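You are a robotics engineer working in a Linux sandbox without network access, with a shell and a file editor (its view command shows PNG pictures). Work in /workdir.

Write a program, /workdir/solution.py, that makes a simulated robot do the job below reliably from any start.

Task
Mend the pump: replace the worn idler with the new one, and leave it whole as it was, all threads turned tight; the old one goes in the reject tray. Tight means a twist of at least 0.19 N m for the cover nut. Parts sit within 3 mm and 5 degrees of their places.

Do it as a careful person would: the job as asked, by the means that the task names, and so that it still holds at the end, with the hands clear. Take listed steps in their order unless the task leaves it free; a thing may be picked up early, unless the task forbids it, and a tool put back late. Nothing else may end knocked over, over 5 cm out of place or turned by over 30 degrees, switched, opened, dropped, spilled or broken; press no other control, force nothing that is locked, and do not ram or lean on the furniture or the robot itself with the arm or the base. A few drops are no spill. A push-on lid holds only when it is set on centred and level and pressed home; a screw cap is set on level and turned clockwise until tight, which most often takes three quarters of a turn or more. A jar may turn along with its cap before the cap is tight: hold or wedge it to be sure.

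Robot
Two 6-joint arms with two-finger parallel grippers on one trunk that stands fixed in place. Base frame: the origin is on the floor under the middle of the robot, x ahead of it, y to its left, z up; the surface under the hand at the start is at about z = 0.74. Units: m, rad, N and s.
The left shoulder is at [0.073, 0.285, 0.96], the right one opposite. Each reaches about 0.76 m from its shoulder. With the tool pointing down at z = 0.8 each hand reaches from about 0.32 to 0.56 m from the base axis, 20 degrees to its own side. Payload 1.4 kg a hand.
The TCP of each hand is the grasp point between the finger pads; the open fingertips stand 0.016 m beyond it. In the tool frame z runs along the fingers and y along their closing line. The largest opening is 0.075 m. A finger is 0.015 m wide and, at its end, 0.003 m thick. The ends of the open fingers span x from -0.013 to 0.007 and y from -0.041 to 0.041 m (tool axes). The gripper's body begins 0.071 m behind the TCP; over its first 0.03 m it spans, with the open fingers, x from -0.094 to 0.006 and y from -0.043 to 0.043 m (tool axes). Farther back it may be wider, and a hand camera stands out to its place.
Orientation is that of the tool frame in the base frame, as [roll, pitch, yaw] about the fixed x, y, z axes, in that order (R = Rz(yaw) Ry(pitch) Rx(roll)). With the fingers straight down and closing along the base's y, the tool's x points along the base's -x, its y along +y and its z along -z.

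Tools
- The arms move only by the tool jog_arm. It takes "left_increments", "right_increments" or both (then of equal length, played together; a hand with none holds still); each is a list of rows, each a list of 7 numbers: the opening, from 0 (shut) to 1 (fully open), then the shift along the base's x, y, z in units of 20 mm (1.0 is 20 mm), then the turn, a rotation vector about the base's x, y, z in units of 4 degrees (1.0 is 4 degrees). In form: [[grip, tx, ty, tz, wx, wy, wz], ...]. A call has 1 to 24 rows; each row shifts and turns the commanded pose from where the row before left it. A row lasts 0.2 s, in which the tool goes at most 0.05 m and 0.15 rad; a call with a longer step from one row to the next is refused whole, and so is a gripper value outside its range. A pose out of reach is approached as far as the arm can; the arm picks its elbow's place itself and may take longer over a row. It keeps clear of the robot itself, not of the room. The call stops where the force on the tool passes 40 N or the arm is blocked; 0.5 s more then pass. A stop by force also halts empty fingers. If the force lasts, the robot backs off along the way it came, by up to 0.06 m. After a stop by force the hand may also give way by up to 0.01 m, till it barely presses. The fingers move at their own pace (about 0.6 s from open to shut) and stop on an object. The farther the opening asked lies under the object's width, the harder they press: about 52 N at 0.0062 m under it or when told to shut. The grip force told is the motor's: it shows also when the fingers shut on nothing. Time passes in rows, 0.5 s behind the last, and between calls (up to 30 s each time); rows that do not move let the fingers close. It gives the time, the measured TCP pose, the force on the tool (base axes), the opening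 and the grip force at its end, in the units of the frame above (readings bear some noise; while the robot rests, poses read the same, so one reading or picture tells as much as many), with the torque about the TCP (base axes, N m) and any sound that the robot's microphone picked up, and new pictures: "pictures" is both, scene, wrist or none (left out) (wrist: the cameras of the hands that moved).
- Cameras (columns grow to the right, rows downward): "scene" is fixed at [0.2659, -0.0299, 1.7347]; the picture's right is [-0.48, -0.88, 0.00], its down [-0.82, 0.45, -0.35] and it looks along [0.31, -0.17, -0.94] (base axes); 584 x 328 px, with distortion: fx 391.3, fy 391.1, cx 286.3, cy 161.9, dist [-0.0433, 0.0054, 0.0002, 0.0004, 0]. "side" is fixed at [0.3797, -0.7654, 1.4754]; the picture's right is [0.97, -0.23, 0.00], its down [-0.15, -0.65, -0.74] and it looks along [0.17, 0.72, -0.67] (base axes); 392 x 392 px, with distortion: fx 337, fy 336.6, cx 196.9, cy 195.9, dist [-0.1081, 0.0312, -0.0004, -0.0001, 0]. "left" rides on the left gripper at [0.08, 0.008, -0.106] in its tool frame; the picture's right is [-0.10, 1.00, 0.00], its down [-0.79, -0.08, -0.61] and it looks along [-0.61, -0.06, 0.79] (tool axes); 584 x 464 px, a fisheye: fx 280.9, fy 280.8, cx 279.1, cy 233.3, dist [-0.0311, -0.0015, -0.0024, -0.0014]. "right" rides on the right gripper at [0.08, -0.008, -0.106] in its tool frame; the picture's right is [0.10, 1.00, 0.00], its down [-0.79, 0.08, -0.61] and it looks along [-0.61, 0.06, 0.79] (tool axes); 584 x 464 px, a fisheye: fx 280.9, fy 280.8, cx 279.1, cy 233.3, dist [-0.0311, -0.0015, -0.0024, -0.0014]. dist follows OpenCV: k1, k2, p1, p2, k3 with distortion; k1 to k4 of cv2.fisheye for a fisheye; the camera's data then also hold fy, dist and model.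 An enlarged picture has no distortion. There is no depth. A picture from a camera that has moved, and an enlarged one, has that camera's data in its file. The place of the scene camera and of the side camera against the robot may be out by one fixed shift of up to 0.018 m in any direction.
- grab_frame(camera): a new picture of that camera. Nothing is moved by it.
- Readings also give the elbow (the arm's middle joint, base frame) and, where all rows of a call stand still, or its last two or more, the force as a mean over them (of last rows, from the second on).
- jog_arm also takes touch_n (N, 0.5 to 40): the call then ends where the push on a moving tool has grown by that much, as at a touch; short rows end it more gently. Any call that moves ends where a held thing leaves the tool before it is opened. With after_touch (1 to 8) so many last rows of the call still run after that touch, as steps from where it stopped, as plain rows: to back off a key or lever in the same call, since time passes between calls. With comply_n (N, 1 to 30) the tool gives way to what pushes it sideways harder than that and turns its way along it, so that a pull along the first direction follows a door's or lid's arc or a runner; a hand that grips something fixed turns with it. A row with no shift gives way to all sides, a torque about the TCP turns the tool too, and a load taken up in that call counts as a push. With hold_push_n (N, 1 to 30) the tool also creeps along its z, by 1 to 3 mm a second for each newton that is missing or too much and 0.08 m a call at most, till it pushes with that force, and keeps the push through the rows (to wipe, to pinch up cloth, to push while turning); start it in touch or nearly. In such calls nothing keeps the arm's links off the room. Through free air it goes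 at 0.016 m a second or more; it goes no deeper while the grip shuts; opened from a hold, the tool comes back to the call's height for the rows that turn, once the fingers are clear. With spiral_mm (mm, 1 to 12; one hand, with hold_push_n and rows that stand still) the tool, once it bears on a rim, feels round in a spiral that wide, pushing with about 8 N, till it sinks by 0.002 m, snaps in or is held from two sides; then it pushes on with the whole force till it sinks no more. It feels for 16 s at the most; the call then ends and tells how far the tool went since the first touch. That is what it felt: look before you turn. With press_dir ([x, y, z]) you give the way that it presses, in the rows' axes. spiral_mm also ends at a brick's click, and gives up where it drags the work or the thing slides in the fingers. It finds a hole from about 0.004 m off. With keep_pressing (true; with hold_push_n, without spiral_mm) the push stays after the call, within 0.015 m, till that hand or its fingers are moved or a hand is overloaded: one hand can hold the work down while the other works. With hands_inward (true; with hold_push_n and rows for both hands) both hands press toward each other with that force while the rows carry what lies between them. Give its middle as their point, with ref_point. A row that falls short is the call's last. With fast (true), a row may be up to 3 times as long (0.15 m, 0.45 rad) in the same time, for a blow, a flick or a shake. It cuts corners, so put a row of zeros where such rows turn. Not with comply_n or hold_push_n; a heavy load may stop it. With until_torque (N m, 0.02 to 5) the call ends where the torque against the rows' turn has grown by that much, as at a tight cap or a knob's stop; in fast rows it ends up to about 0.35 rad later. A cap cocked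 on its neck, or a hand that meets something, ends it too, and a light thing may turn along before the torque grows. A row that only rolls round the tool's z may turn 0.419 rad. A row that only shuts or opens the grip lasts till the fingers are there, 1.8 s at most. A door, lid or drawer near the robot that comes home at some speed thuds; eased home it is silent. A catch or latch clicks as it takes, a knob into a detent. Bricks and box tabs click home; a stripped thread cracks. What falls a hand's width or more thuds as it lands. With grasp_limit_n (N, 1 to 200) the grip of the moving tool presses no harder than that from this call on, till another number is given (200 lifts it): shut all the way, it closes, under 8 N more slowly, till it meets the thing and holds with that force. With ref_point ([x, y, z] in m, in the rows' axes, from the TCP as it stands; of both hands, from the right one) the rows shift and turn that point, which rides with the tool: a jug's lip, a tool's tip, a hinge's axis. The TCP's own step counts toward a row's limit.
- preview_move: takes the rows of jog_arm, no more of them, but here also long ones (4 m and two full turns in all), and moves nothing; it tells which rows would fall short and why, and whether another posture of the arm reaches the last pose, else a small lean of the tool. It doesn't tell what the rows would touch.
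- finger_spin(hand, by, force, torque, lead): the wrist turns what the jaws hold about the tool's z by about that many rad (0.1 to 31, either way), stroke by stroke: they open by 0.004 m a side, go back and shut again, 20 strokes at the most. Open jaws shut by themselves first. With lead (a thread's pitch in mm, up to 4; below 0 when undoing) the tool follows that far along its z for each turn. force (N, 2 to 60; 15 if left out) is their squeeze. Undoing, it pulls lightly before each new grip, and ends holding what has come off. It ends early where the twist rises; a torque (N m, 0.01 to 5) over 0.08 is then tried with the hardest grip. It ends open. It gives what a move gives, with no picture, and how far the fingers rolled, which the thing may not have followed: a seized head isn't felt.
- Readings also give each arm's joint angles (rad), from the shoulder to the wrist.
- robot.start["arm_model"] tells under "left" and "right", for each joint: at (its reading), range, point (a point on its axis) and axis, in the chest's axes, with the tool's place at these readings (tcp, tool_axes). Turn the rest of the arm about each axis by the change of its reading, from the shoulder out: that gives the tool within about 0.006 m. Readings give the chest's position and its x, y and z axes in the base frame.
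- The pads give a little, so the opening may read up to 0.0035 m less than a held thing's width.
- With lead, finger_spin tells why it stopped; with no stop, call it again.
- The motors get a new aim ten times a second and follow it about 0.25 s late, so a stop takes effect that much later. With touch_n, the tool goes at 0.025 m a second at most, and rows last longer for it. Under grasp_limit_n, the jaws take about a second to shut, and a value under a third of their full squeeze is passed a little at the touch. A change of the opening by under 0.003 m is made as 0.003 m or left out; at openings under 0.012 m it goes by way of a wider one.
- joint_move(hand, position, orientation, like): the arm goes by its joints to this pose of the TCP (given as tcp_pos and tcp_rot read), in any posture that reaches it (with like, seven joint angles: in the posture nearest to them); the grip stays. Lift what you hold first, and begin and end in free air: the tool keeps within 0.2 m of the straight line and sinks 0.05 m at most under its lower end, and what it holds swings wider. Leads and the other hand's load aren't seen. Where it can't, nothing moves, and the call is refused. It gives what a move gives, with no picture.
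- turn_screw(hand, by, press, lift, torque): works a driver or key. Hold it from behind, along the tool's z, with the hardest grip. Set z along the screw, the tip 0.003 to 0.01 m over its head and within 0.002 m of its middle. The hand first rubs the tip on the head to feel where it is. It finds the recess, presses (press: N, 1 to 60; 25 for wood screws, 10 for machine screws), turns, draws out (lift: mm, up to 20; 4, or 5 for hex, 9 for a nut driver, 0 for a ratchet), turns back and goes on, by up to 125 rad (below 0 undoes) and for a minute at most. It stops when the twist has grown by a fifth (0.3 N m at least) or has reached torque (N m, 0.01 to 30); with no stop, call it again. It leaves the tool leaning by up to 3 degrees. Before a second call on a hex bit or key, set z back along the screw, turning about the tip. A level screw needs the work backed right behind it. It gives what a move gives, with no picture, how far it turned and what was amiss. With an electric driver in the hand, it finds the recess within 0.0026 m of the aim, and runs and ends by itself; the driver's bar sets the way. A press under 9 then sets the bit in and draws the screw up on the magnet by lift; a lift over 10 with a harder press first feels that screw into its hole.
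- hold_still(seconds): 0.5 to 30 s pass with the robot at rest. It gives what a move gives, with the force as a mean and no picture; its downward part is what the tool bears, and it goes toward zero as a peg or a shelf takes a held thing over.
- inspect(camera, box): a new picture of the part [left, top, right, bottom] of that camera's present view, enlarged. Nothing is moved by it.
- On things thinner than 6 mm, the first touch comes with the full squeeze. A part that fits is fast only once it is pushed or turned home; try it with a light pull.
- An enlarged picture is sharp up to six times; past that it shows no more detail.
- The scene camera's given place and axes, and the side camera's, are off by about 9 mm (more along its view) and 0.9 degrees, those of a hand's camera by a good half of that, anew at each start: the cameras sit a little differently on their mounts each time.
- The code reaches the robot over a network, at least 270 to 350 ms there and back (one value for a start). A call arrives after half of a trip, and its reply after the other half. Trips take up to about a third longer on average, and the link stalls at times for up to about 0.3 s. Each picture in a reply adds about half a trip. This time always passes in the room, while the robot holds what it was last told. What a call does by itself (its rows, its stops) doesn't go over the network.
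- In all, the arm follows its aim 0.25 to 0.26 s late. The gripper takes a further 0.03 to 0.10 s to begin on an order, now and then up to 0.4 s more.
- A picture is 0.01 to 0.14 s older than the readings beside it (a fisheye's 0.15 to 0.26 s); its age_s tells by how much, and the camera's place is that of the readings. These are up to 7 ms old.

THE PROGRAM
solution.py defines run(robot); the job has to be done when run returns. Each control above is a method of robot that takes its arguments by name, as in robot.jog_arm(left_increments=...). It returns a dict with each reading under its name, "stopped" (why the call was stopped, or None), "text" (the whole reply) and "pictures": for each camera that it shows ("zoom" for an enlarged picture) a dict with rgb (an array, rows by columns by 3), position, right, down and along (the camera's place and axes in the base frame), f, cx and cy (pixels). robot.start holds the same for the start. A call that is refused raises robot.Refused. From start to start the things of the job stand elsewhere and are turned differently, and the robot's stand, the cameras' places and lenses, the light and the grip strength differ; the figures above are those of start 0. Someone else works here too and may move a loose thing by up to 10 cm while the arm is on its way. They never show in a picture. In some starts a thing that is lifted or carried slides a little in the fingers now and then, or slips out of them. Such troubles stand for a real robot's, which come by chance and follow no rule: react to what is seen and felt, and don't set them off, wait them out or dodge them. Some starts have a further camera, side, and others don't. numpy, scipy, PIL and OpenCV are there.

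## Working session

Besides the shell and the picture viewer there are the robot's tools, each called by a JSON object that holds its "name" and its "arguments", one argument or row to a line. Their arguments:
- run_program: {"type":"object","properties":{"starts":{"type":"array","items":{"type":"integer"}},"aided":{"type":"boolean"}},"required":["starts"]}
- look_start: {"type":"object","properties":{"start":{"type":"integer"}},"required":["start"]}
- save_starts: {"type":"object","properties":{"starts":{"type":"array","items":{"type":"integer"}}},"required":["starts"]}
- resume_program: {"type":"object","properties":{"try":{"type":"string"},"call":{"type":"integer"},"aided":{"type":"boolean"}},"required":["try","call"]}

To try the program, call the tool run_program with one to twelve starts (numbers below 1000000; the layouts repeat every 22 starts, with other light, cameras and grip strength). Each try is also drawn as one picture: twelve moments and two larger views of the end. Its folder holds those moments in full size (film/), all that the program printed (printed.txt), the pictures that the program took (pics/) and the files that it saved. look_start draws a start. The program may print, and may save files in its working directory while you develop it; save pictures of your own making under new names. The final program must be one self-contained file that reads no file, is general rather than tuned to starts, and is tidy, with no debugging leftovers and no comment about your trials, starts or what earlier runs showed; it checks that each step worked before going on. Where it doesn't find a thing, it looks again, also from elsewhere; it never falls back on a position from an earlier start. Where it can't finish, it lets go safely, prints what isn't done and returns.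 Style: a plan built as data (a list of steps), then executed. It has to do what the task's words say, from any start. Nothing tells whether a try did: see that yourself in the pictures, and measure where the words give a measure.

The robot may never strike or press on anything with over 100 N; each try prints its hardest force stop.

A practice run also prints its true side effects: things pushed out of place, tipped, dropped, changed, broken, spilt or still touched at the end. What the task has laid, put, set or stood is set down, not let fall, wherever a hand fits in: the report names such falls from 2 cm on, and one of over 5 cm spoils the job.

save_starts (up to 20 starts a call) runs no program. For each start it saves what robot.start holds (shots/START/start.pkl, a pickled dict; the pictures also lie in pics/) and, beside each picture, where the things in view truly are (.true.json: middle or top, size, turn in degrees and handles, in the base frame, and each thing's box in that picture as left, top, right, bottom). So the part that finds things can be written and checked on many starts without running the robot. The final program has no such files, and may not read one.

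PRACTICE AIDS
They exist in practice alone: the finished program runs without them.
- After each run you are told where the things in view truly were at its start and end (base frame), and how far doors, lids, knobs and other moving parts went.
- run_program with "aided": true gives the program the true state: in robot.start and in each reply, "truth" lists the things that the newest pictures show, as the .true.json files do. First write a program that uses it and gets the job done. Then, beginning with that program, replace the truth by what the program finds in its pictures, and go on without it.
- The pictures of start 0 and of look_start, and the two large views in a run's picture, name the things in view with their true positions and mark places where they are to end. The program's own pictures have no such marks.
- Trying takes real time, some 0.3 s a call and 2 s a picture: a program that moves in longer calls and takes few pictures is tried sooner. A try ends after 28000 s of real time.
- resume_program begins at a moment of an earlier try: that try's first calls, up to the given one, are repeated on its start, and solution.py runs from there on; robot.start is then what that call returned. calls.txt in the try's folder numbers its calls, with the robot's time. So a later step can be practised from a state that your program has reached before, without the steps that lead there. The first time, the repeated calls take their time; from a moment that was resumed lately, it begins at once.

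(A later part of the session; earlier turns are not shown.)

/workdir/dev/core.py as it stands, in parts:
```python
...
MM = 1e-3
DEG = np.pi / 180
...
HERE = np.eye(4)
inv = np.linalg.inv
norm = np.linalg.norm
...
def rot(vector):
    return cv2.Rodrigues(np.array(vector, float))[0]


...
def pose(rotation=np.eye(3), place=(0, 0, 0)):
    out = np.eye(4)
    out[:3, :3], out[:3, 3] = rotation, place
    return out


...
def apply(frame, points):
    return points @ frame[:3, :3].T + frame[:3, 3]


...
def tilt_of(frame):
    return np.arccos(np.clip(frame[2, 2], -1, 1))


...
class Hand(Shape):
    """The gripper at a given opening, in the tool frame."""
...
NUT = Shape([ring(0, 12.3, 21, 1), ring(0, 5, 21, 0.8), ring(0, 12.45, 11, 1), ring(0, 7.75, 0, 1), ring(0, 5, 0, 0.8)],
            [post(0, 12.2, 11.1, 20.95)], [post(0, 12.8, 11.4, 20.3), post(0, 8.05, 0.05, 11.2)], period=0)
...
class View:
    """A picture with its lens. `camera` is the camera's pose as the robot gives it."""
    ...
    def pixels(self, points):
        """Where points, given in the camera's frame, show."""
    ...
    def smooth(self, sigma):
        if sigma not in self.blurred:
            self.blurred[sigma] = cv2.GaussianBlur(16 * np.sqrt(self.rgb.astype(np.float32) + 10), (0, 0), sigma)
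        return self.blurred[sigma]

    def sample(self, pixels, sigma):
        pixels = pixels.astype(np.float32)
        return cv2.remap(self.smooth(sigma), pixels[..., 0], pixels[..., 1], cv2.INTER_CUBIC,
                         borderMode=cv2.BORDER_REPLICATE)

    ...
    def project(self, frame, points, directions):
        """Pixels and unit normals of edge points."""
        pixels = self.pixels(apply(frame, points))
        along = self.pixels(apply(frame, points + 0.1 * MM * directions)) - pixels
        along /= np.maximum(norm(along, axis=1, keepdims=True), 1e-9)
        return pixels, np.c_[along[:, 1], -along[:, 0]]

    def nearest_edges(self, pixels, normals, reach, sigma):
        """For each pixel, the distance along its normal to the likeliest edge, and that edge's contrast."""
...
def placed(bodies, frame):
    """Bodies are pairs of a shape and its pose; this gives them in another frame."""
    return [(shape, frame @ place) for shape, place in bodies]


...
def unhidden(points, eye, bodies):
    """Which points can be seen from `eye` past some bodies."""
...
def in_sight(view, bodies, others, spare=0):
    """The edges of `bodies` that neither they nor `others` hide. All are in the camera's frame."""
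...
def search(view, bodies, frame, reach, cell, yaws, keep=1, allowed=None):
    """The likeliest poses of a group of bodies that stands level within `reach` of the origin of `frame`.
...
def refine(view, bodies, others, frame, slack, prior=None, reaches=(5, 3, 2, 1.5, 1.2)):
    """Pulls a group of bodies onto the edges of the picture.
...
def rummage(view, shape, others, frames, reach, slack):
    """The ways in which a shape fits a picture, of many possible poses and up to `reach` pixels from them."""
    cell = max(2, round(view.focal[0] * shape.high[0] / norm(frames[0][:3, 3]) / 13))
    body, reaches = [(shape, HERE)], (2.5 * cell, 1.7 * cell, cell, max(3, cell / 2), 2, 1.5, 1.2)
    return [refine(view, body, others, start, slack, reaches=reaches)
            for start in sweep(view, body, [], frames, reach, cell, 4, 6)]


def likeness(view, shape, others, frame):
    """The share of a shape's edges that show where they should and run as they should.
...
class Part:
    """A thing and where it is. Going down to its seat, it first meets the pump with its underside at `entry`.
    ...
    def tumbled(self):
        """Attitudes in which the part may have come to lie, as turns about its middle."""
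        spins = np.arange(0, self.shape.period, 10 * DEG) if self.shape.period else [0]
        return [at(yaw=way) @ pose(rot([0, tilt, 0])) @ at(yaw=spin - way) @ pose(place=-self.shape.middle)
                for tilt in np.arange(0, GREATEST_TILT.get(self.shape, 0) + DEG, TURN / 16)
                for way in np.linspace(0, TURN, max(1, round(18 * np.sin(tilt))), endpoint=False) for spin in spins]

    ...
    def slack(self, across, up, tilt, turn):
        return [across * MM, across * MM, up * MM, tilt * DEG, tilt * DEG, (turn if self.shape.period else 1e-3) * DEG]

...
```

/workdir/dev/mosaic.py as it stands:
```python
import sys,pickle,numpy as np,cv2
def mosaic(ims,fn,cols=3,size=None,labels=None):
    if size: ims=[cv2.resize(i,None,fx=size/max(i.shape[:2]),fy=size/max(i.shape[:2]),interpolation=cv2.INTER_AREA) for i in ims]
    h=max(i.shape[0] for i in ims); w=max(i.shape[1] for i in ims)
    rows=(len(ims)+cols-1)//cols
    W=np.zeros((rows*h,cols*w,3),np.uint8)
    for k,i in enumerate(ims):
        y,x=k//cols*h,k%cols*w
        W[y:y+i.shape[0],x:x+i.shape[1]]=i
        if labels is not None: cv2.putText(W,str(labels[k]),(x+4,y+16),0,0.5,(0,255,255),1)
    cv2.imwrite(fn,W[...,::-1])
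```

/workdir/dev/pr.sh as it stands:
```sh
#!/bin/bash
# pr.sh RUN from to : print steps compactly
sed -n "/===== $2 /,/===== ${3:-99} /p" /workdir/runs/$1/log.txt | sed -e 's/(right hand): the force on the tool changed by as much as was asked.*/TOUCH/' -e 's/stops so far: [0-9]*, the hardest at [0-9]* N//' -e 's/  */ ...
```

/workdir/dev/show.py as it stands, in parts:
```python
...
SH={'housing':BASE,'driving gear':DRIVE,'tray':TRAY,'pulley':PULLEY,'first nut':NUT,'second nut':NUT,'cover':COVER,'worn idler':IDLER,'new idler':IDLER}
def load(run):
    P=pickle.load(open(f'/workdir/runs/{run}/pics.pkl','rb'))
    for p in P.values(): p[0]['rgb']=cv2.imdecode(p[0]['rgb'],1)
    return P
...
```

```bash
cd /workdir && W=190 dev/pr.sh 030_start11 13 14 | head -120
```

```text
===== 13 start_on_stud ('second nut',) #505 t0 cpu0
ASTRAY second nut state 505
> find(second nut) #505 t0
  > overlook([-24.08 -88.44 199.52] yaw-69.0 lean3.3) #505 t0
    see #508 0.81/744 jump [-1.35 1.32 0.3 ] r[0.17 0.3 0. ] tool [-25.09 -87.37 201.72] yaw-68.5 lean3.4
  = overlook([-24.08 -88.44 199.52] yaw-69.0 lean3.3) -> .
  > hunt(second nut, .) #509 t981.3
  = hunt(second nut, .) -> False
  > overlook([ 0. 0. 170.] yaw23.8 lean0.0) #509 t981.3
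    see #512 0.86/856 jump [ 0.7 -0.77 0.5 ] r[ 0.11 -0.09 0.05] tool [ 0.96 -4.17 172.89] yaw22.9 lean0.2
  = overlook([ 0. 0. 170.] yaw23.8 lean0.0) -> .
  > hunt(second nut, .) #513 t989.6
    any_way_up #514 [-190. -8. 10.5] 0.00/0 like 0.00 
  = hunt(second nut, .) -> False
  > overlook([ 0. 0. 170.] yaw-176.2 lean0.0) #514 t989.6
    see #518 0.82/795 jump [-1.08 0.34 0.57] r[-0.08 0.29 0.15] tool [ -1.64 3.06 170.79] yaw-175.3 lean0.5
  = overlook([ 0. 0. 170.] yaw-176.2 lean0.0) -> .
  > hunt(second nut, .) #519 t1003.7
    any_way_up #520 [32. -4. 10.5] 0.00/0 like 0.00 
  = hunt(second nut, .) -> False
  > overlook([ 9.99 -77.32 199.54] yaw-74.9 lean3.3) #520 t1003.7
    see #523 0.80/690 jump [ 1.42 0.5 -0.99] r[-0. -0.08 -0.25] tool [ 9.98 -75.74 195.85] yaw-76.2 lean3.6
  = overlook([ 9.99 -77.32 199.54] yaw-74.9 lean3.3) -> .
  > hunt(second nut, .) #524 t1014.1
    any_way_up #525 [-190. -6. 10.5] 0.00/0 like 0.00 
    any_way_up #526 [80. 40. 10.5] 0.00/0 like 0.00 
  = hunt(second nut, .) -> False
  > overlook([191.16 -76.86 199.9 ] yaw-104.9 lean3.2) #526 t1014.1
    see #529 0.85/846 jump [-1.21 0.22 0.72] r[-0.02 0.02 0.14] tool [190.66 -77.39 201.8 ] yaw-104.4 lean2.9
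  = overlook([191.16 -76.86 199.9 ] yaw-104.9 lean3.2) -> .
  > hunt(second nut, .) #530 t1025.5
    any_way_up #531 [-6. 22. 10.5] 0.00/0 like 0.00 
  = hunt(second nut, .) -> False
  > overlook([-146.68 -168.3 199.6 ] yaw-44.9 lean3.3) #531 t1025.5
    see #534 0.84/854 jump [ 1.8 -1.27 -0.23] r[ 0.02 -0.14 0.45] tool [-145.44 -168.99 201.81] yaw-43.4 lean3.0
  = overlook([-146.68 -168.3 199.6 ] yaw-44.9 lean3.3) -> .
  > hunt(second nut, .) #535 t1036.1
  = hunt(second nut, .) -> False
  > overlook([100.54 -65.16 199.67] yaw-89.9 lean3.2) #535 t1036.1
    see #538 0.82/759 jump [-0.28 -0.96 -0.87] r[-0.12 0.09 -0.21] tool [101.65 -68.7 198.17] yaw-90.0 lean4.0
  = overlook([100.54 -65.16 199.67] yaw-89.9 lean3.2) -> .
  > hunt(second nut, .) #539 t1043.7
    any_way_up #540 [10. 24. 10.5] 0.00/0 like 0.00 
    any_way_up #541 [-192. -6. 10.5] 0.66/167 like 0.52 [-185.44 4.48 11.4 ] r[109.32 3.34 -8.5 ] tilt109
  = hunt(second nut, .) -> True
FOUND 541 [-185.44 4.48 11.4 ] r[108.83 -9.05 0.29] tilt109 base [469.62 -12.78 747.86]
TRUTH [('cover nut', [0.464, -0.009, 0.752], 68), ('cover nut', [0.47, -0.258, 0.812], 0)]
> fetch(second nut, .) #541 t1043.7
  > park(second nut) #541 t1043.7
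    = any_grip(second nut) -> grip w20 o40 [ 6.05 9.64 10.5 ] r[ 88.66 -18.19 -18.19] tilt90
    > take(second nut, grip w20 o40 [ 6.05 9.64 10.5 ] r[ 88.66 -18.19 -18.19] tilt90) #541 t1043.7
      any_way_up #544 [-186.22 -5.4 7.94] 0.74/140 like 0.46 [-195.12 -15.01 7.66] r[-70.2 4.9 6.18] tilt70
      examine #544 second nut True 0.56/116 guess [-185.44 4.48 11.4 ] -> [-195.12 -15.01 7.66] r[ -15.83 -94.65 -134.5 ] tilt70
Setback: the second nut lies otherwise than it seemed.
> fetch(second nut, .) #544 t1057.0
  > park(second nut) #544 t1057.0
    = any_grip(second nut) -> grip w25 o45 [ 2.93 8.82 14.05] r[ 90.79 65.49 -76.63] tilt100
    > take(second nut, grip w25 o45 [ 2.93 8.82 14.05] r[ 90.79 65.49 -76.63] tilt100) #544 t1057.0
      any_way_up #547 [-195.04 -5.12 11.19] 0.00/0 like 0.00 
      examine #547 second nut False 0.54/112 guess [-195.12 -15.01 7.66] -> 
Setback: the second nut is not where it was.
ASTRAY second nut state 547
> find(second nut) #547 t1066.1
  > overlook([-107.43 -133.37 200.47] yaw-53.5 lean3.1) #547 t1066.1
    see #550 0.81/793 jump [ 1.09 0.6 -0.54] r[ 0.06 -0. 0.05] tool [-104.85 -131.21 202.55] yaw-54.5 lean3.1
  = overlook([-107.43 -133.37 200.47] yaw-53.5 lean3.1) -> .
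  > hunt(second nut, .) #551 t1073.2
    any_way_up #552 [-190. -4. 10.5] 0.00/0 like 0.00 
  = hunt(second nut, .) -> False
  > overlook([ 0. 0. 170.] yaw23.7 lean0.0) #552 t1073.2
    see #555 0.86/860 jump [-1.78 -0.98 0.47] r[0.16 0.08 0.32] tool [ -1.28 -4.83 174.93] yaw23.9 lean0.3
  = overlook([ 0. 0. 170.] yaw23.7 lean0.0) -> .
  > hunt(second nut, .) #556 t1083.4
    any_way_up #557 [-190. -8. 10.5] 0.00/0 like 0.00 
  = hunt(second nut, .) -> False
  > overlook([ 0. 0. 170.] yaw-176.3 lean0.0) #557 t1083.4
    see #561 0.83/804 jump [-0.64 -0.39 0.07] r[-0.22 0.37 0.06] tool [ -1.99 -0.11 169.14] yaw-175.0 lean0.2
  = overlook([ 0. 0. 170.] yaw-176.3 lean0.0) -> .
  > hunt(second nut, .) #562 t1097.7
    any_way_up #563 [30. 2. 10.5] 0.00/0 like 0.00 
  = hunt(second nut, .) -> False
  > overlook([ 10.27 -76.56 200.52] yaw-75.0 lean3.1) #563 t1097.7
    see #566 0.81/713 jump [ 1.37 0.9 -1.1 ] r[ 0.02 -0.11 -0.18] tool [ 10.76 -73.49 194.94] yaw-76.3 lean3.5
  = overlook([ 10.27 -76.56 200.52] yaw-75.0 lean3.1) -> .
  > hunt(second nut, .) #567 t1107.9
    any_way_up #568 [-190. -6. 10.5] 0.73/173 like 0.49 [-195.38 -13.32 2.29] r[-67.24 6.96 -0.15] tilt68
  = hunt(second nut, .) -> True
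FOUND 568 [-195.38 -13.32 2.29] r[ -21.76 -91.27 -138.98] tilt68 base [469.19 -4.24 746.77]
TRUTH [('cover nut', [0.464, -0.009, 0.752], 68), ('cover nut', [0.47, -0.258, 0.812], 0)]
> fetch(second nut, .) #568 t1107.9
  > park(second nut) #568 t1107.9
    = any_grip(second nut) -> grip w25 o45 [ 1.03 10.96 15.95] r[ 86.12 78.43 -63.73] tilt107
    > take(second nut, grip w25 o45 [ 1.03 10.96 15.95] r[ 86.12 78.43 -63.73] tilt107) #568 t1107.9
      any_way_up #571 [-194.37 -3.67 6.3 ] 0.00/0 like 0.00 
      examine #571 second nut True 0.62/133 guess [-195.38 -13.32 2.29] -> [-194.39 -9.38 4.48] r[ -22.5 -85.58 -143.15] tilt63
      > steer(second nut, ., 0.0030) #571 t1117.4
        any_way_up #573 [-193.11 -0.11 9.24] 0.00/0 like 0.00 
        examine #573 second nut True 0.58/122 guess [-194.39 -9.38 4.48] -> [-193.5 -10.91 6.64] r[ -23.01 -95.76 -136.08] tilt71
        any_way_up #575 [-192.44 -1.02 10. ] 0.00/0 like 0.00 
        examine #575 second nut True 0.66/142 guess [-193.5 -10.91 6.64] -> [-193.46 -10.19 5.38] r[ -21.34 -88.43 -140.74] tilt65
      > steer(second nut, ., 0.0012) #575 t1128.2
        examine #577 second nut True 0.70/145 guess [-193.46 -10.19 5.38] -> [-191.6 -13.22 9.21] r[ -21.51 -91. -139.02] tilt67
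        any_way_up #579 [-190.62 -3.58 13.25] 0.00/0 like 0.00 
        examine #579 second nut True 0.62/128 guess [-191.6 -13.22 9.21] -> [-192.83 -11.32 7.5 ] r[ -23.07 -95.1 -136.62] tilt71
        any_way_up #581 [-191.74 -1.47 10.96] 0.00/0 like 0.00 
        examine #581 second nut True 0.62/129 guess [-192.83 -11.32 7.5 ] -> [-192.77 -11.35 7.33] r[ -22.82 -95.09 -136.52] tilt71
      #583 {'grasp_limit_n': 60} t1152.9 F[1.7, 0.3, 4.8] M[-0.1, -0.13, 0.05] w0.0282 g50.7 
Setback: the second nut is not between the fingers.
ASTRAY second nut state 584
> find(second nut) #584 t1155.0
  > overlook([-105.74 -130.91 199.48] yaw-53.9 lean3.0) #584 t1155.0
    see #587 0.81/811 jump [-0.06 -0.26 0.11] r[-0.07 0.03 0.2 ] tool [-105.51 -133.8 201.02] yaw-54.1 lean3.4
  = overlook([-105.74 -130.91 199.48] yaw-53.9 lean3.0) -> .
  > hunt(second nut, .) #588 t1160.3
    any_way_up #589 [-196. -4. 10.5] 0.00/0 like 0.00 
  = hunt(second nut, .) -> False
  > overlook([ 0. 0. 170.] yaw23.6 lean0.0) #589 t1160.3
    see #592 0.85/848 jump [-0.77 -0.6 0.58] r[ 0.22 -0.07 0.36] tool [ 1.04 -2.67 174.05] yaw24.1 lean0.4
  = overlook([ 0. 0. 170.] yaw23.6 lean0.0) -> .
  > hunt(second nut, .) #593 t1170.6
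```

```bash
cd /workdir/dev && python3 show.py 030_start11 4 450 514 525 541 544 547 552 568 571 573 577 581 589
```

```text
(no output)
```

View /workdir/dev/m1.png

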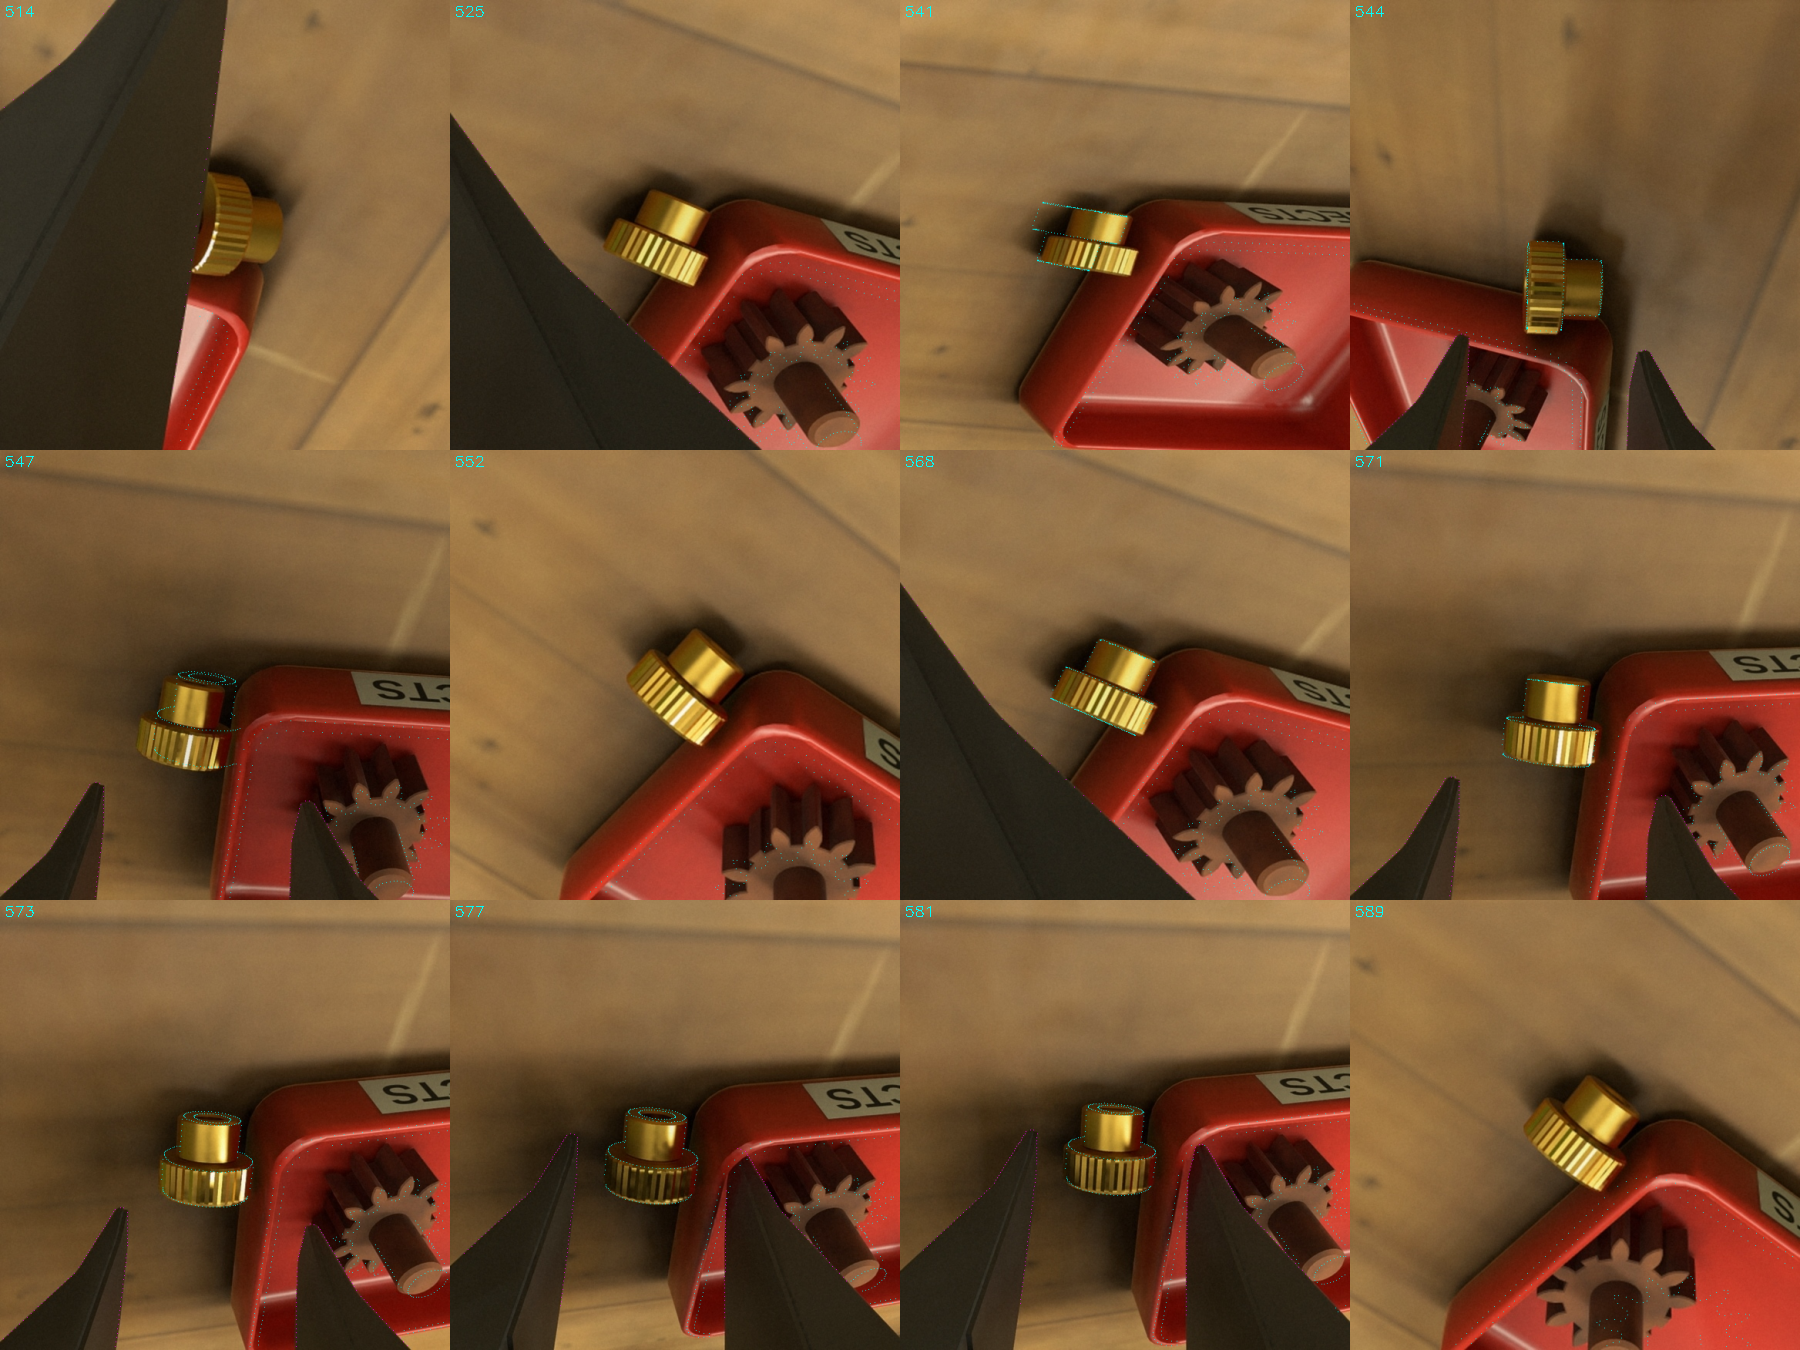

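```bash
cd /workdir/dev && cat > h12.py <<'E'
from h1 import *
import copy
def yellow(v):
    r,g,b=np.moveaxis(v.smooth(1.0),2,0); return g*g/(r*b),r>g
def cases():
    fixed={'030_start11':(range(510,583),pose(rot(np.array([-22,-92,-138])*DEG),[0,0,0]),np.array([-191,-5,11])*MM)}
    for run in ('024_start1','026_start1','027_start3','030_start11'):
        P=load(run); log=open(f'/workdir/runs/{run}/log.txt').read()
        ids=sorted({int(n) for n in re.findall(r'any_way_up #(\d+)',log)+re.findall(r'examine #(\d+) second nut',log)})
        for n in ids:
            p,s=P[n]; C=s['tool']@s['mount']; v=View(p); pl=s['parts']['second nut'][0]
            m=re.search(r'any_way_up #%d \[(.*?)\]'%n,log); aim=np.array(m.group(1).split(),float)*MM if m else None
            if run in fixed and n in fixed[run][0]:
                pl=fixed[run][1].copy(); pl[:3,3]=fixed[run][2]-apply(fixed[run][1],NUT.middle)
                if aim is not None and norm(aim-fixed[run][2])>.04: pl=None
            elif pl is None:
                f=re.search(r'FOUND %d \[(.*?)\] r\[(.*?)\]'%n,log)
                if not f: continue
                pl=pose(rot(np.array(f.group(2).split(),float)*DEG),np.array(f.group(1).split(),float)*MM)
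            if pl is not None and not 40*DEG<tilt_of(pl)<120*DEG: continue
            B=[(SH[k],q) for k,(q,_) in s['parts'].items() if q is not None and k!='second nut']
            middle=apply(pl,NUT.middle)+[.004,-.003,0] if pl is not None else aim
            yield run,n,v,C,B,placed(B,inv(C))+[(Hand(s['width']),inv(s['mount']))],middle,pl
if __name__=='__main__':
    W=[]
    for k in range(26):
        s=pickle.load(open(f'/workdir/shots/{k}/start.pkl','rb')); y,_=yellow(View(s['pictures']['right'])); W.append(np.percentile(y[60:150,180:400],[50,99.5]))
    print(np.array(W).T)
    ims=[];L=[]
    for run,n,v,C,B,others,middle,pl in cases():
        y,warm=yellow(v); x,yy=v.pixels(apply(inv(C),middle)); sc=v.focal[0]*MM/norm(middle-C[:3,3]); h=int(24*sc)
        im=np.dstack([np.clip((y-1.1)*600,0,255)*warm]*3).astype(np.uint8); im[(y>1.28)&warm]=(255,255,0)
        crop=lambda a:cv2.resize(cv2.getRectSubPix(a,(2*h,2*h),(float(x),float(yy))),(110,110),interpolation=cv2.INTER_AREA)
        ims.append(cv2.copyMakeBorder(np.hstack([crop(v.rgb),crop(im)]),0,0,0,0,0)); L.append(n)
    print(len(ims)); mosaic(ims,'m1.png',8,220,L)
E
python3 h12.py
```

```text
[[1.08 1.12 1.1  1.08 1.09 1.07 1.1  1.09 1.09 1.09 1.1  1.1  1.1  1.08 1.08 1.07 1.08 1.07 1.11 1.07 1.1  1.1  1.11 1.08 1.06 1.08]
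 [1.12 1.15 1.14 1.11 1.12 1.1  1.14 1.13 1.13 1.12 1.13 1.15 1.13 1.12 1.11 1.12 1.12 1.11 1.14 1.11 1.13 1.14 1.15 1.11 1.09 1.11]]
58
```

View /workdir/dev/m1.png

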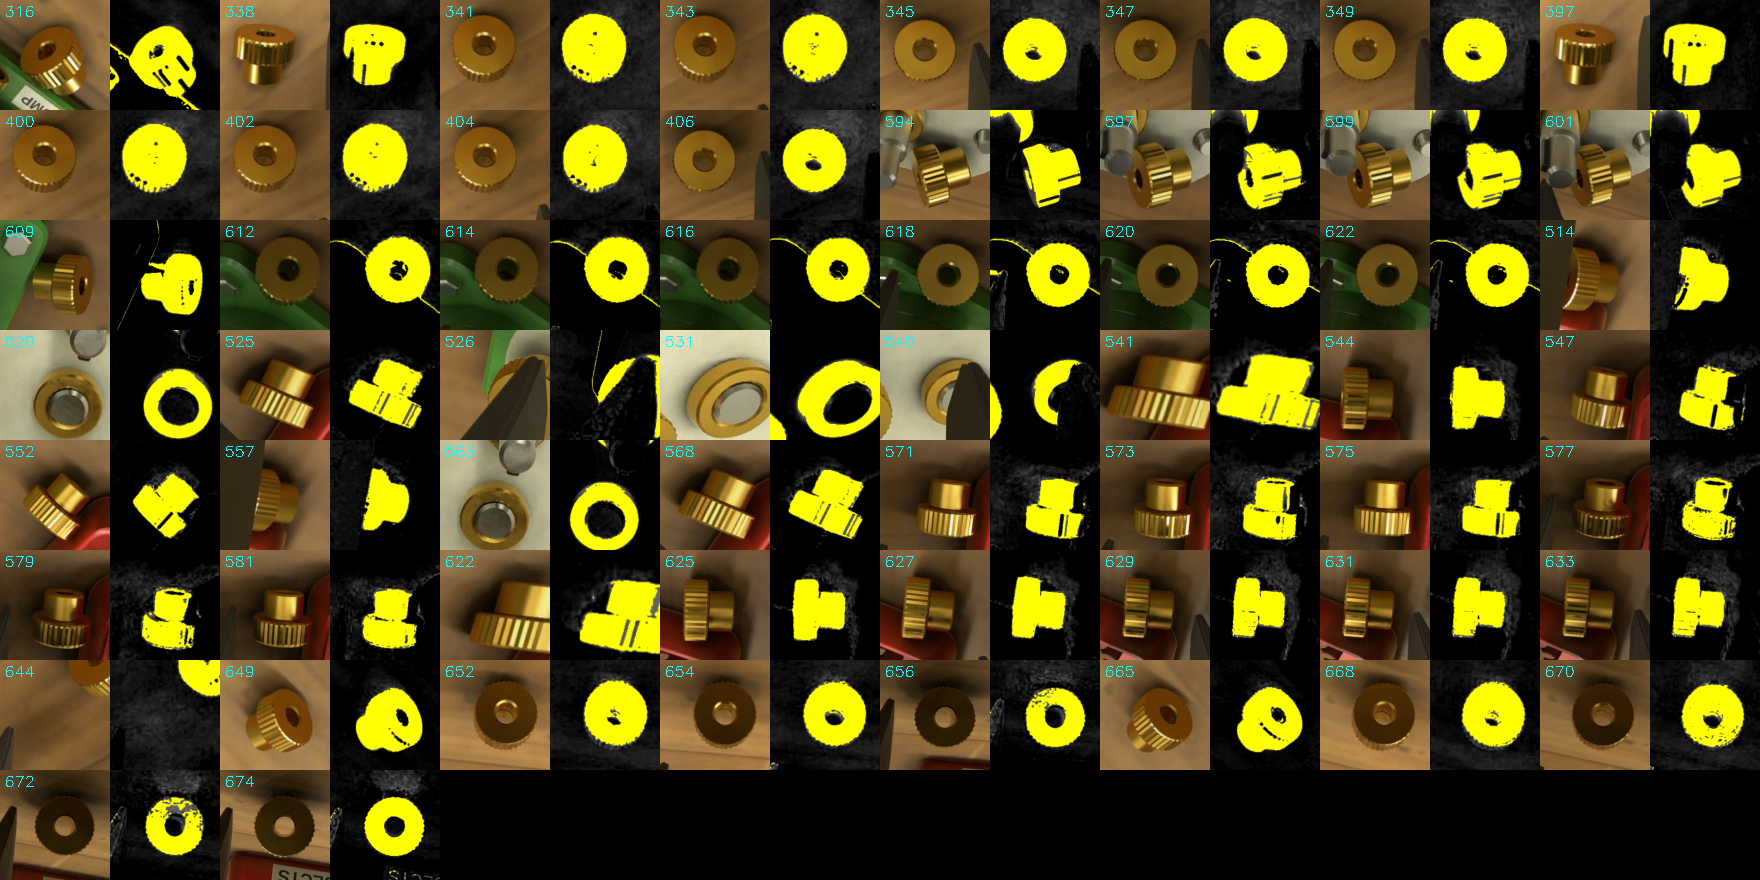

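```bash
cd /workdir/dev && cat > h13.py <<'E'
from h12 import *
def brass_view(v,keep):
    y,warm=yellow(v); m=cv2.morphologyEx(((y>1.24)&warm).astype(np.uint8),cv2.MORPH_OPEN,np.ones((3,3))); m=cv2.morphologyEx(m,cv2.MORPH_CLOSE,np.ones((5,5)))
    o=copy.copy(v); o.blurred={}; o.rgb=(v.rgb*keep+m[...,None]*150+40).astype(np.uint8); return o
def like(view,shape,others,frame,tol):
    points, directions = in_sight(view, [(shape, frame)], [], np.inf)
    pixels, normals = view.project(HERE, points, directions); px=tol*MM*view.focal[0]/frame[2,3]
    offsets, across = view.nearest_edges(pixels, normals, max(1.2,px), 1.0)
    ends = view.sample(pixels + normals * offsets[:, None] + [[[1, -1]], [[-1, 1]]] * normals[:, ::-1] / 2, 1.0)
    found = (abs(offsets) < px) & (across > 3)
    found &= (norm(ends[0] - ends[1], axis=1) < across / 2) & unhidden(points, np.zeros(3), others)
    ways = (np.arctan2(normals[:, 1], normals[:, 0]) % np.pi * 6 / np.pi).astype(int) % 6
    return np.average(found, weights=1 / (np.bincount(ways)[ways] + len(ways) / 40))
if __name__=='__main__':
    part=Part('n',NUT); out={}
    for j,(run,n,v,C,B,others,middle,pl) in enumerate(cases()):
        if j%2!=int(sys.argv[1]): continue
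        sight=C[:3,3]-middle; frames=[inv(C)@pose(place=middle+sight*r/sight[2])@a for r in ((0,) if pl is not None else (0,.028,.056)) for a in part.tumbled()]
        reach=.014*v.focal[0]/norm(sight); b0,b1=brass_view(v,0),brass_view(v,.2); R=[]
        for tag,w in (('plain',v),('sil',b0),('mix',b1)):
            for m in rummage(w,NUT,others,frames,reach,part.slack(15,15,15,15))[:8]:
                ms=[(tag,m)]
                if w is not v: ms.append((tag+'+',refine(v,[(NUT,HERE)],others,m.frame,part.slack(2,2,3,3),reaches=(2,1.5,1.2))))
                for t,m in ms:
                    if m.count: R.append((t,C@m.frame,m.support,likeness(v,NUT,others,m.frame),like(v,NUT,others,m.frame,.3),like(b0,NUT,others,m.frame,.5),like(b1,NUT,others,m.frame,.4)))
        out[run,n]=(pl,R)
    pickle.dump(out,open(f'sil{sys.argv[1]}.pkl','wb'))
E
time (python3 h13.py 0 & python3 h13.py 1; wait)
cat > h14.py <<'E'
from h12 import *
D={**pickle.load(open('sil0.pkl','rb')),**pickle.load(open('sil1.pkl','rb'))}
def err(W,pl): return norm(apply(W,NUT.middle)-apply(pl,NUT.middle))*1e3, np.arccos(np.clip(W[:3,2]@pl[:3,2],-1,1))/DEG
for key in sorted(D):
    pl,R=D[key]; s=f'{key[0][:3]} {key[1]}'
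    for tag,score in (('plain',lambda r:r[3]),('sil+',lambda r:r[4]+r[5]),('mix',lambda r:r[6]),('mix+',lambda r:r[4]+r[5])):
        c=[r for r in R if r[0]==tag]
        if not c: s+=' | none'; continue
        b=max(c,key=score); e=err(b[1],pl) if pl is not None else (99,99)
        s+=f' | {tag} {"ok " if e[0]<9 and e[1]<14 else "BAD"} {e[0]:3.0f} {e[1]:3.0f} s{b[2]:.2f} {b[3]:.2f} {b[4]:.2f} {b[5]:.2f} {b[6]:.2f}'
    print(s)
E
python3 h14.py
```

```text
024 316 | plain ok    0   0 s0.86 0.73 0.79 0.46 0.46 | sil+ ok    0   0 s0.84 0.77 0.80 0.46 0.45 | mix ok    1   1 s0.45 0.61 0.74 0.45 0.50 | mix+ ok    0   0 s0.87 0.75 0.77 0.44 0.45
026 338 | plain ok    0   0 s0.79 0.60 0.67 0.52 0.56 | sil+ ok    0   0 s0.81 0.62 0.67 0.52 0.56 | mix ok    0   1 s0.56 0.56 0.65 0.53 0.58 | mix+ ok    0   0 s0.81 0.61 0.67 0.52 0.56
026 341 | plain ok    0   0 s0.97 0.90 0.91 0.36 0.45 | sil+ BAD   9  28 s0.72 0.71 0.75 0.52 0.47 | mix BAD  11  27 s0.57 0.38 0.45 0.65 0.69 | mix+ BAD   9  30 s0.69 0.72 0.75 0.53 0.49
026 343 | plain ok    0   0 s0.97 0.86 0.86 0.31 0.41 | sil+ BAD   9  29 s0.71 0.65 0.70 0.43 0.41 | mix BAD  10  29 s0.57 0.30 0.40 0.62 0.66 | mix+ BAD   9  28 s0.71 0.64 0.70 0.43 0.41
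026 345 | plain ok    0   1 s0.97 0.91 0.92 0.01 0.31 | sil+ ok    1   6 s0.76 0.70 0.79 0.14 0.27 | mix ok    6  11 s0.68 0.40 0.45 0.66 0.76 | mix+ BAD   3  20 s0.70 0.65 0.69 0.20 0.29
026 347 | plain ok    0   1 s0.94 0.88 0.87 0.08 0.25 | sil+ ok    0   1 s0.97 0.90 0.90 0.09 0.26 | mix ok    6   9 s0.63 0.29 0.33 0.64 0.71 | mix+ ok    0   1 s0.98 0.88 0.90 0.09 0.26
026 349 | plain ok    0   0 s0.98 0.95 0.95 0.02 0.31 | sil+ ok    1   6 s0.78 0.68 0.77 0.21 0.39 | mix ok    6  11 s0.60 0.36 0.46 0.61 0.71 | mix+ ok    1   2 s0.96 0.96 0.96 0.00 0.31
026 397 | plain ok    0   0 s0.85 0.73 0.78 0.53 0.57 | sil+ ok    0   0 s0.83 0.73 0.77 0.53 0.56 | mix ok    1   1 s0.53 0.70 0.75 0.52 0.57 | mix+ ok    0   0 s0.85 0.71 0.77 0.53 0.56
026 400 | plain ok    0   0 s0.95 0.87 0.87 0.32 0.47 | sil+ BAD   7  27 s0.63 0.60 0.68 0.50 0.59 | mix BAD  12  34 s0.51 0.36 0.41 0.53 0.56 | mix+ BAD   9  28 s0.76 0.70 0.71 0.42 0.49
026 402 | plain ok    0   0 s0.96 0.87 0.89 0.28 0.38 | sil+ BAD   9  31 s0.65 0.65 0.71 0.42 0.48 | mix BAD  10  24 s0.46 0.32 0.36 0.57 0.57 | mix+ BAD   9  25 s0.72 0.68 0.74 0.41 0.45
026 404 | plain ok    0   1 s0.91 0.90 0.90 0.25 0.44 | sil+ BAD   8  26 s0.70 0.62 0.67 0.38 0.41 | mix BAD  10  29 s0.55 0.26 0.32 0.60 0.60 | mix+ BAD   9  26 s0.69 0.63 0.67 0.41 0.44
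026 406 | plain ok    0   0 s0.96 0.92 0.92 0.04 0.19 | sil+ ok    0   1 s0.96 0.91 0.91 0.04 0.13 | mix BAD   6  19 s0.67 0.34 0.35 0.64 0.70 | mix+ ok    0   1 s0.97 0.90 0.92 0.04 0.17
027 594 | plain BAD  56 100 s0.55 0.27 0.30 0.14 0.16 | sil+ ok    2   8 s0.46 0.30 0.38 0.31 0.31 | mix BAD   5 131 s0.24 0.18 0.32 0.23 0.28 | mix+ ok    6   7 s0.45 0.27 0.36 0.33 0.29
027 597 | plain ok    0   0 s0.75 0.55 0.62 0.49 0.51 | sil+ ok    1   0 s0.79 0.56 0.69 0.50 0.52 | mix ok    3   1 s0.52 0.44 0.56 0.44 0.51 | mix+ ok    1   0 s0.77 0.55 0.65 0.49 0.53
027 599 | plain ok    0   0 s0.80 0.59 0.63 0.46 0.50 | sil+ ok    0   0 s0.80 0.57 0.63 0.47 0.51 | mix ok    3   1 s0.56 0.49 0.57 0.48 0.53 | mix+ ok    0   0 s0.80 0.58 0.64 0.47 0.50
027 601 | plain BAD  10  88 s0.48 0.27 0.32 0.15 0.28 | sil+ ok    1   1 s0.77 0.52 0.56 0.43 0.44 | mix ok    2   0 s0.59 0.43 0.50 0.43 0.46 | mix+ ok    0   1 s0.79 0.51 0.55 0.42 0.44
027 609 | plain ok    0   0 s0.77 0.62 0.77 0.54 0.55 | sil+ ok    0   0 s0.76 0.62 0.75 0.55 0.55 | mix ok    1   1 s0.48 0.43 0.65 0.53 0.57 | mix+ ok    0   0 s0.77 0.64 0.75 0.54 0.55
027 612 | plain ok    1   1 s0.73 0.62 0.71 0.47 0.36 | sil+ ok    1   1 s0.72 0.65 0.72 0.50 0.45 | mix ok    3   1 s0.59 0.40 0.49 0.62 0.65 | mix+ ok    1   1 s0.72 0.61 0.71 0.51 0.45
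027 614 | plain ok    1   2 s0.75 0.66 0.73 0.38 0.33 | sil+ ok    1   4 s0.68 0.59 0.68 0.53 0.46 | mix ok    2   6 s0.57 0.40 0.43 0.65 0.63 | mix+ ok    0   2 s0.77 0.67 0.72 0.52 0.44
027 616 | plain ok    5   4 s0.86 0.77 0.77 0.27 0.21 | sil+ ok    3   6 s0.71 0.63 0.69 0.53 0.39 | mix ok    1   9 s0.57 0.44 0.49 0.62 0.63 | mix+ ok    2   5 s0.66 0.61 0.71 0.53 0.50
027 618 | plain ok    1   3 s0.85 0.82 0.84 0.28 0.22 | sil+ BAD   3  16 s0.84 0.79 0.85 0.40 0.29 | mix ok    5   2 s0.59 0.34 0.42 0.57 0.64 | mix+ ok    1   2 s0.84 0.79 0.85 0.37 0.31
027 620 | plain ok    0   1 s0.87 0.86 0.86 0.31 0.23 | sil+ ok    1   7 s0.86 0.77 0.84 0.43 0.39 | mix ok    5   9 s0.56 0.37 0.46 0.61 0.63 | mix+ ok    1   7 s0.89 0.79 0.84 0.45 0.39
027 622 | plain ok    1   1 s0.91 0.86 0.89 0.30 0.29 | sil+ ok    1   4 s0.84 0.80 0.89 0.39 0.33 | mix ok    5  12 s0.61 0.48 0.57 0.60 0.68 | mix+ ok    1   4 s0.84 0.79 0.89 0.38 0.33
030 514 | plain ok    7   1 s0.82 0.40 0.43 0.36 0.34 | sil+ ok    6   1 s0.86 0.38 0.43 0.35 0.34 | mix ok    6   0 s0.65 0.24 0.36 0.36 0.37 | mix+ ok    6   1 s0.84 0.39 0.43 0.36 0.35
030 520 | plain BAD  99  99 s0.47 0.36 0.43 0.30 0.28 | sil+ BAD  99  99 s1.00 0.29 0.30 0.30 0.30 | mix BAD  99  99 s0.37 0.38 0.52 0.34 0.33 | mix+ BAD  99  99 s0.74 0.51 0.61 0.45 0.35
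030 525 | plain ok    6   1 s0.70 0.52 0.60 0.49 0.52 | sil+ ok    7   1 s0.76 0.52 0.60 0.45 0.48 | mix BAD  13   1 s0.57 0.29 0.50 0.45 0.54 | mix+ ok    8   1 s0.78 0.51 0.55 0.43 0.48
030 526 | plain BAD  99  99 s0.59 0.07 0.08 0.10 0.08 | sil+ BAD  99  99 s0.48 0.13 0.15 0.12 0.12 | mix BAD  99  99 s0.36 0.09 0.12 0.10 0.10 | mix+ BAD  99  99 s0.46 0.12 0.17 0.13 0.13
030 531 | plain BAD  99  99 s0.46 0.38 0.49 0.30 0.38 | sil+ BAD  99  99 s0.37 0.33 0.38 0.29 0.29 | mix BAD  99  99 s0.24 0.26 0.34 0.34 0.35 | mix+ BAD  99  99 s0.37 0.32 0.38 0.29 0.30
030 540 | none | none | none | none
030 541 | plain ok    5   1 s0.74 0.51 0.51 0.46 0.48 | sil+ ok    6   1 s0.59 0.40 0.41 0.46 0.44 | mix BAD  10   4 s0.55 0.19 0.20 0.41 0.41 | mix+ ok    7   1 s0.61 0.42 0.43 0.46 0.39
030 544 | plain ok    4   5 s0.76 0.49 0.55 0.47 0.35 | sil+ ok    3   4 s0.63 0.43 0.53 0.55 0.53 | mix ok    4   4 s0.58 0.32 0.52 0.54 0.53 | mix+ ok    3   4 s0.67 0.47 0.57 0.52 0.51
030 547 | plain ok    5   9 s0.60 0.33 0.37 0.16 0.16 | sil+ BAD  17  16 s0.50 0.33 0.34 0.37 0.31 | mix BAD  15  10 s0.39 0.18 0.26 0.28 0.30 | mix+ BAD  15   8 s0.55 0.27 0.43 0.28 0.24
030 552 | plain BAD  19   5 s0.80 0.34 0.34 0.26 0.33 | sil+ ok    5   1 s0.69 0.34 0.45 0.30 0.30 | mix ok    3   1 s0.35 0.34 0.50 0.32 0.38 | mix+ ok    2   1 s0.69 0.37 0.52 0.31 0.34
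030 557 | plain BAD  12   1 s0.87 0.31 0.34 0.28 0.26 | sil+ BAD  15  56 s0.55 0.31 0.34 0.30 0.29 | mix BAD  13  56 s0.40 0.25 0.32 0.32 0.31 | mix+ BAD  15  56 s0.54 0.30 0.33 0.30 0.30
030 563 | plain BAD  99  99 s0.27 0.18 0.24 0.17 0.17 | sil+ BAD  99  99 s0.98 0.29 0.29 0.29 0.29 | mix BAD  99  99 s1.00 0.29 0.30 0.30 0.30 | mix+ BAD  99  99 s0.98 0.29 0.29 0.29 0.29
030 568 | plain ok    6   1 s0.69 0.44 0.53 0.54 0.57 | sil+ ok    5   1 s0.72 0.41 0.45 0.51 0.43 | mix ok    5   3 s0.50 0.34 0.39 0.48 0.49 | mix+ ok    7   1 s0.77 0.48 0.48 0.49 0.44
030 571 | plain ok    5   6 s0.63 0.36 0.42 0.26 0.33 | sil+ ok    3   1 s0.69 0.51 0.59 0.29 0.35 | mix BAD   3  62 s0.20 0.17 0.28 0.23 0.28 | mix+ ok    3   1 s0.69 0.51 0.59 0.29 0.33
030 573 | plain ok    5   3 s0.57 0.39 0.48 0.29 0.30 | sil+ ok    5   2 s0.50 0.30 0.47 0.32 0.33 | mix ok    7   4 s0.32 0.24 0.39 0.34 0.36 | mix+ ok    4   2 s0.67 0.50 0.58 0.33 0.33
030 575 | plain ok    5   3 s0.61 0.35 0.41 0.32 0.38 | sil+ ok    4   2 s0.73 0.46 0.57 0.33 0.32 | mix ok    8   2 s0.41 0.27 0.37 0.34 0.34 | mix+ ok    4   2 s0.78 0.48 0.52 0.34 0.34
030 577 | plain ok    4   3 s0.61 0.50 0.56 0.19 0.24 | sil+ ok    6   5 s0.45 0.36 0.46 0.30 0.30 | mix ok    3   3 s0.26 0.36 0.45 0.34 0.31 | mix+ ok    3   3 s0.62 0.49 0.59 0.30 0.26
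030 579 | plain ok    4   3 s0.60 0.49 0.53 0.17 0.22 | sil+ ok    4   6 s0.55 0.45 0.50 0.21 0.24 | mix BAD  18  22 s0.32 0.14 0.28 0.30 0.30 | mix+ ok    4   6 s0.57 0.39 0.44 0.21 0.23
030 581 | plain ok    4   3 s0.61 0.46 0.54 0.19 0.25 | sil+ ok    3   1 s0.68 0.51 0.61 0.21 0.21 | mix ok    6   3 s0.31 0.25 0.34 0.25 0.24 | mix+ ok    3   1 s0.68 0.52 0.60 0.21 0.21
030 622 | plain ok    7   1 s0.64 0.50 0.51 0.35 0.34 | sil+ ok    7   1 s0.68 0.53 0.54 0.40 0.41 | mix ok    7   4 s0.60 0.17 0.20 0.50 0.46 | mix+ ok    7   1 s0.70 0.51 0.51 0.38 0.35
030 625 | plain ok    3   1 s0.75 0.51 0.53 0.49 0.48 | sil+ ok    0   0 s0.74 0.53 0.58 0.56 0.52 | mix ok    1   7 s0.62 0.21 0.34 0.50 0.52 | mix+ ok    0   0 s0.73 0.49 0.50 0.51 0.46
030 627 | plain ok    1   0 s0.77 0.47 0.52 0.60 0.52 | sil+ ok    3   8 s0.62 0.36 0.47 0.53 0.44 | mix ok    1   7 s0.63 0.19 0.30 0.61 0.55 | mix+ ok    3   8 s0.62 0.41 0.47 0.49 0.45
030 629 | plain ok    0   0 s0.75 0.64 0.63 0.68 0.57 | sil+ ok    0   0 s0.75 0.59 0.61 0.59 0.60 | mix ok    2   1 s0.55 0.42 0.57 0.52 0.52 | mix+ ok    0   0 s0.74 0.59 0.62 0.60 0.60
030 631 | plain ok    0   0 s0.74 0.55 0.61 0.48 0.46 | sil+ ok    0   0 s0.72 0.59 0.65 0.46 0.42 | mix ok    3   2 s0.55 0.27 0.44 0.54 0.50 | mix+ ok    0   0 s0.72 0.55 0.60 0.48 0.47
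030 633 | plain ok    0   0 s0.71 0.55 0.59 0.49 0.45 | sil+ ok    0   0 s0.72 0.58 0.62 0.54 0.52 | mix ok    0   1 s0.49 0.50 0.52 0.53 0.47 | mix+ ok    0   0 s0.73 0.58 0.63 0.49 0.52
030 644 | plain BAD  19 121 s0.42 0.18 0.23 0.00 0.00 | sil+ BAD  26 176 s0.13 0.07 0.08 0.13 0.11 | mix BAD  24 175 s0.11 0.05 0.06 0.11 0.11 | mix+ BAD  24 174 s0.15 0.12 0.13 0.13 0.08
030 649 | plain ok    0   0 s0.85 0.75 0.79 0.53 0.54 | sil+ ok    0   0 s0.86 0.74 0.79 0.54 0.54 | mix ok    0   0 s0.53 0.71 0.80 0.55 0.57 | mix+ ok    0   0 s0.82 0.73 0.80 0.53 0.53
030 652 | plain ok    0   0 s0.89 0.86 0.87 0.36 0.65 | sil+ ok    0   0 s0.86 0.82 0.87 0.36 0.68 | mix ok    4   9 s0.54 0.41 0.43 0.59 0.67 | mix+ ok    0   0 s0.84 0.82 0.85 0.36 0.69
030 654 | plain ok    0   0 s0.87 0.83 0.86 0.42 0.58 | sil+ ok    1   4 s0.86 0.79 0.82 0.46 0.53 | mix ok    3   4 s0.63 0.47 0.58 0.59 0.66 | mix+ ok    1   3 s0.81 0.75 0.85 0.44 0.60
030 656 | plain BAD   3  15 s0.79 0.70 0.75 0.57 0.38 | sil+ ok    2   7 s0.84 0.81 0.86 0.69 0.65 | mix ok    2   5 s0.60 0.79 0.84 0.71 0.70 | mix+ ok    2   6 s0.83 0.79 0.87 0.70 0.64
030 665 | plain ok    0   0 s0.82 0.73 0.76 0.49 0.52 | sil+ ok    0   0 s0.82 0.74 0.76 0.49 0.53 | mix ok    1   0 s0.51 0.67 0.76 0.53 0.56 | mix+ ok    0   0 s0.82 0.74 0.76 0.49 0.53
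030 668 | plain ok    0   0 s0.87 0.84 0.88 0.33 0.60 | sil+ ok    0   1 s0.84 0.79 0.84 0.35 0.62 | mix ok    4   8 s0.49 0.40 0.51 0.53 0.58 | mix+ ok    0   2 s0.84 0.80 0.85 0.34 0.60
030 670 | plain ok    0   0 s0.88 0.81 0.83 0.43 0.61 | sil+ ok    1   3 s0.88 0.81 0.83 0.45 0.55 | mix ok    2   5 s0.55 0.47 0.58 0.63 0.66 | mix+ ok    1   3 s0.88 0.78 0.82 0.44 0.55
030 672 | plain BAD   4  25 s0.77 0.72 0.74 0.56 0.57 | sil+ ok    2   4 s0.84 0.82 0.85 0.62 0.59 | mix ok    3   6 s0.57 0.67 0.77 0.59 0.59 | mix+ ok    3   5 s0.84 0.81 0.83 0.63 0.59
030 674 | plain BAD   3  19 s0.85 0.82 0.84 0.66 0.65 | sil+ BAD   3  20 s0.86 0.84 0.86 0.68 0.65 | mix BAD   3  19 s0.62 0.75 0.84 0.71 0.68 | mix+ BAD   3  20 s0.88 0.82 0.85 0.68 0.65
real	3m14.543s
user	6m22.442s
sys	0m0.716s
```

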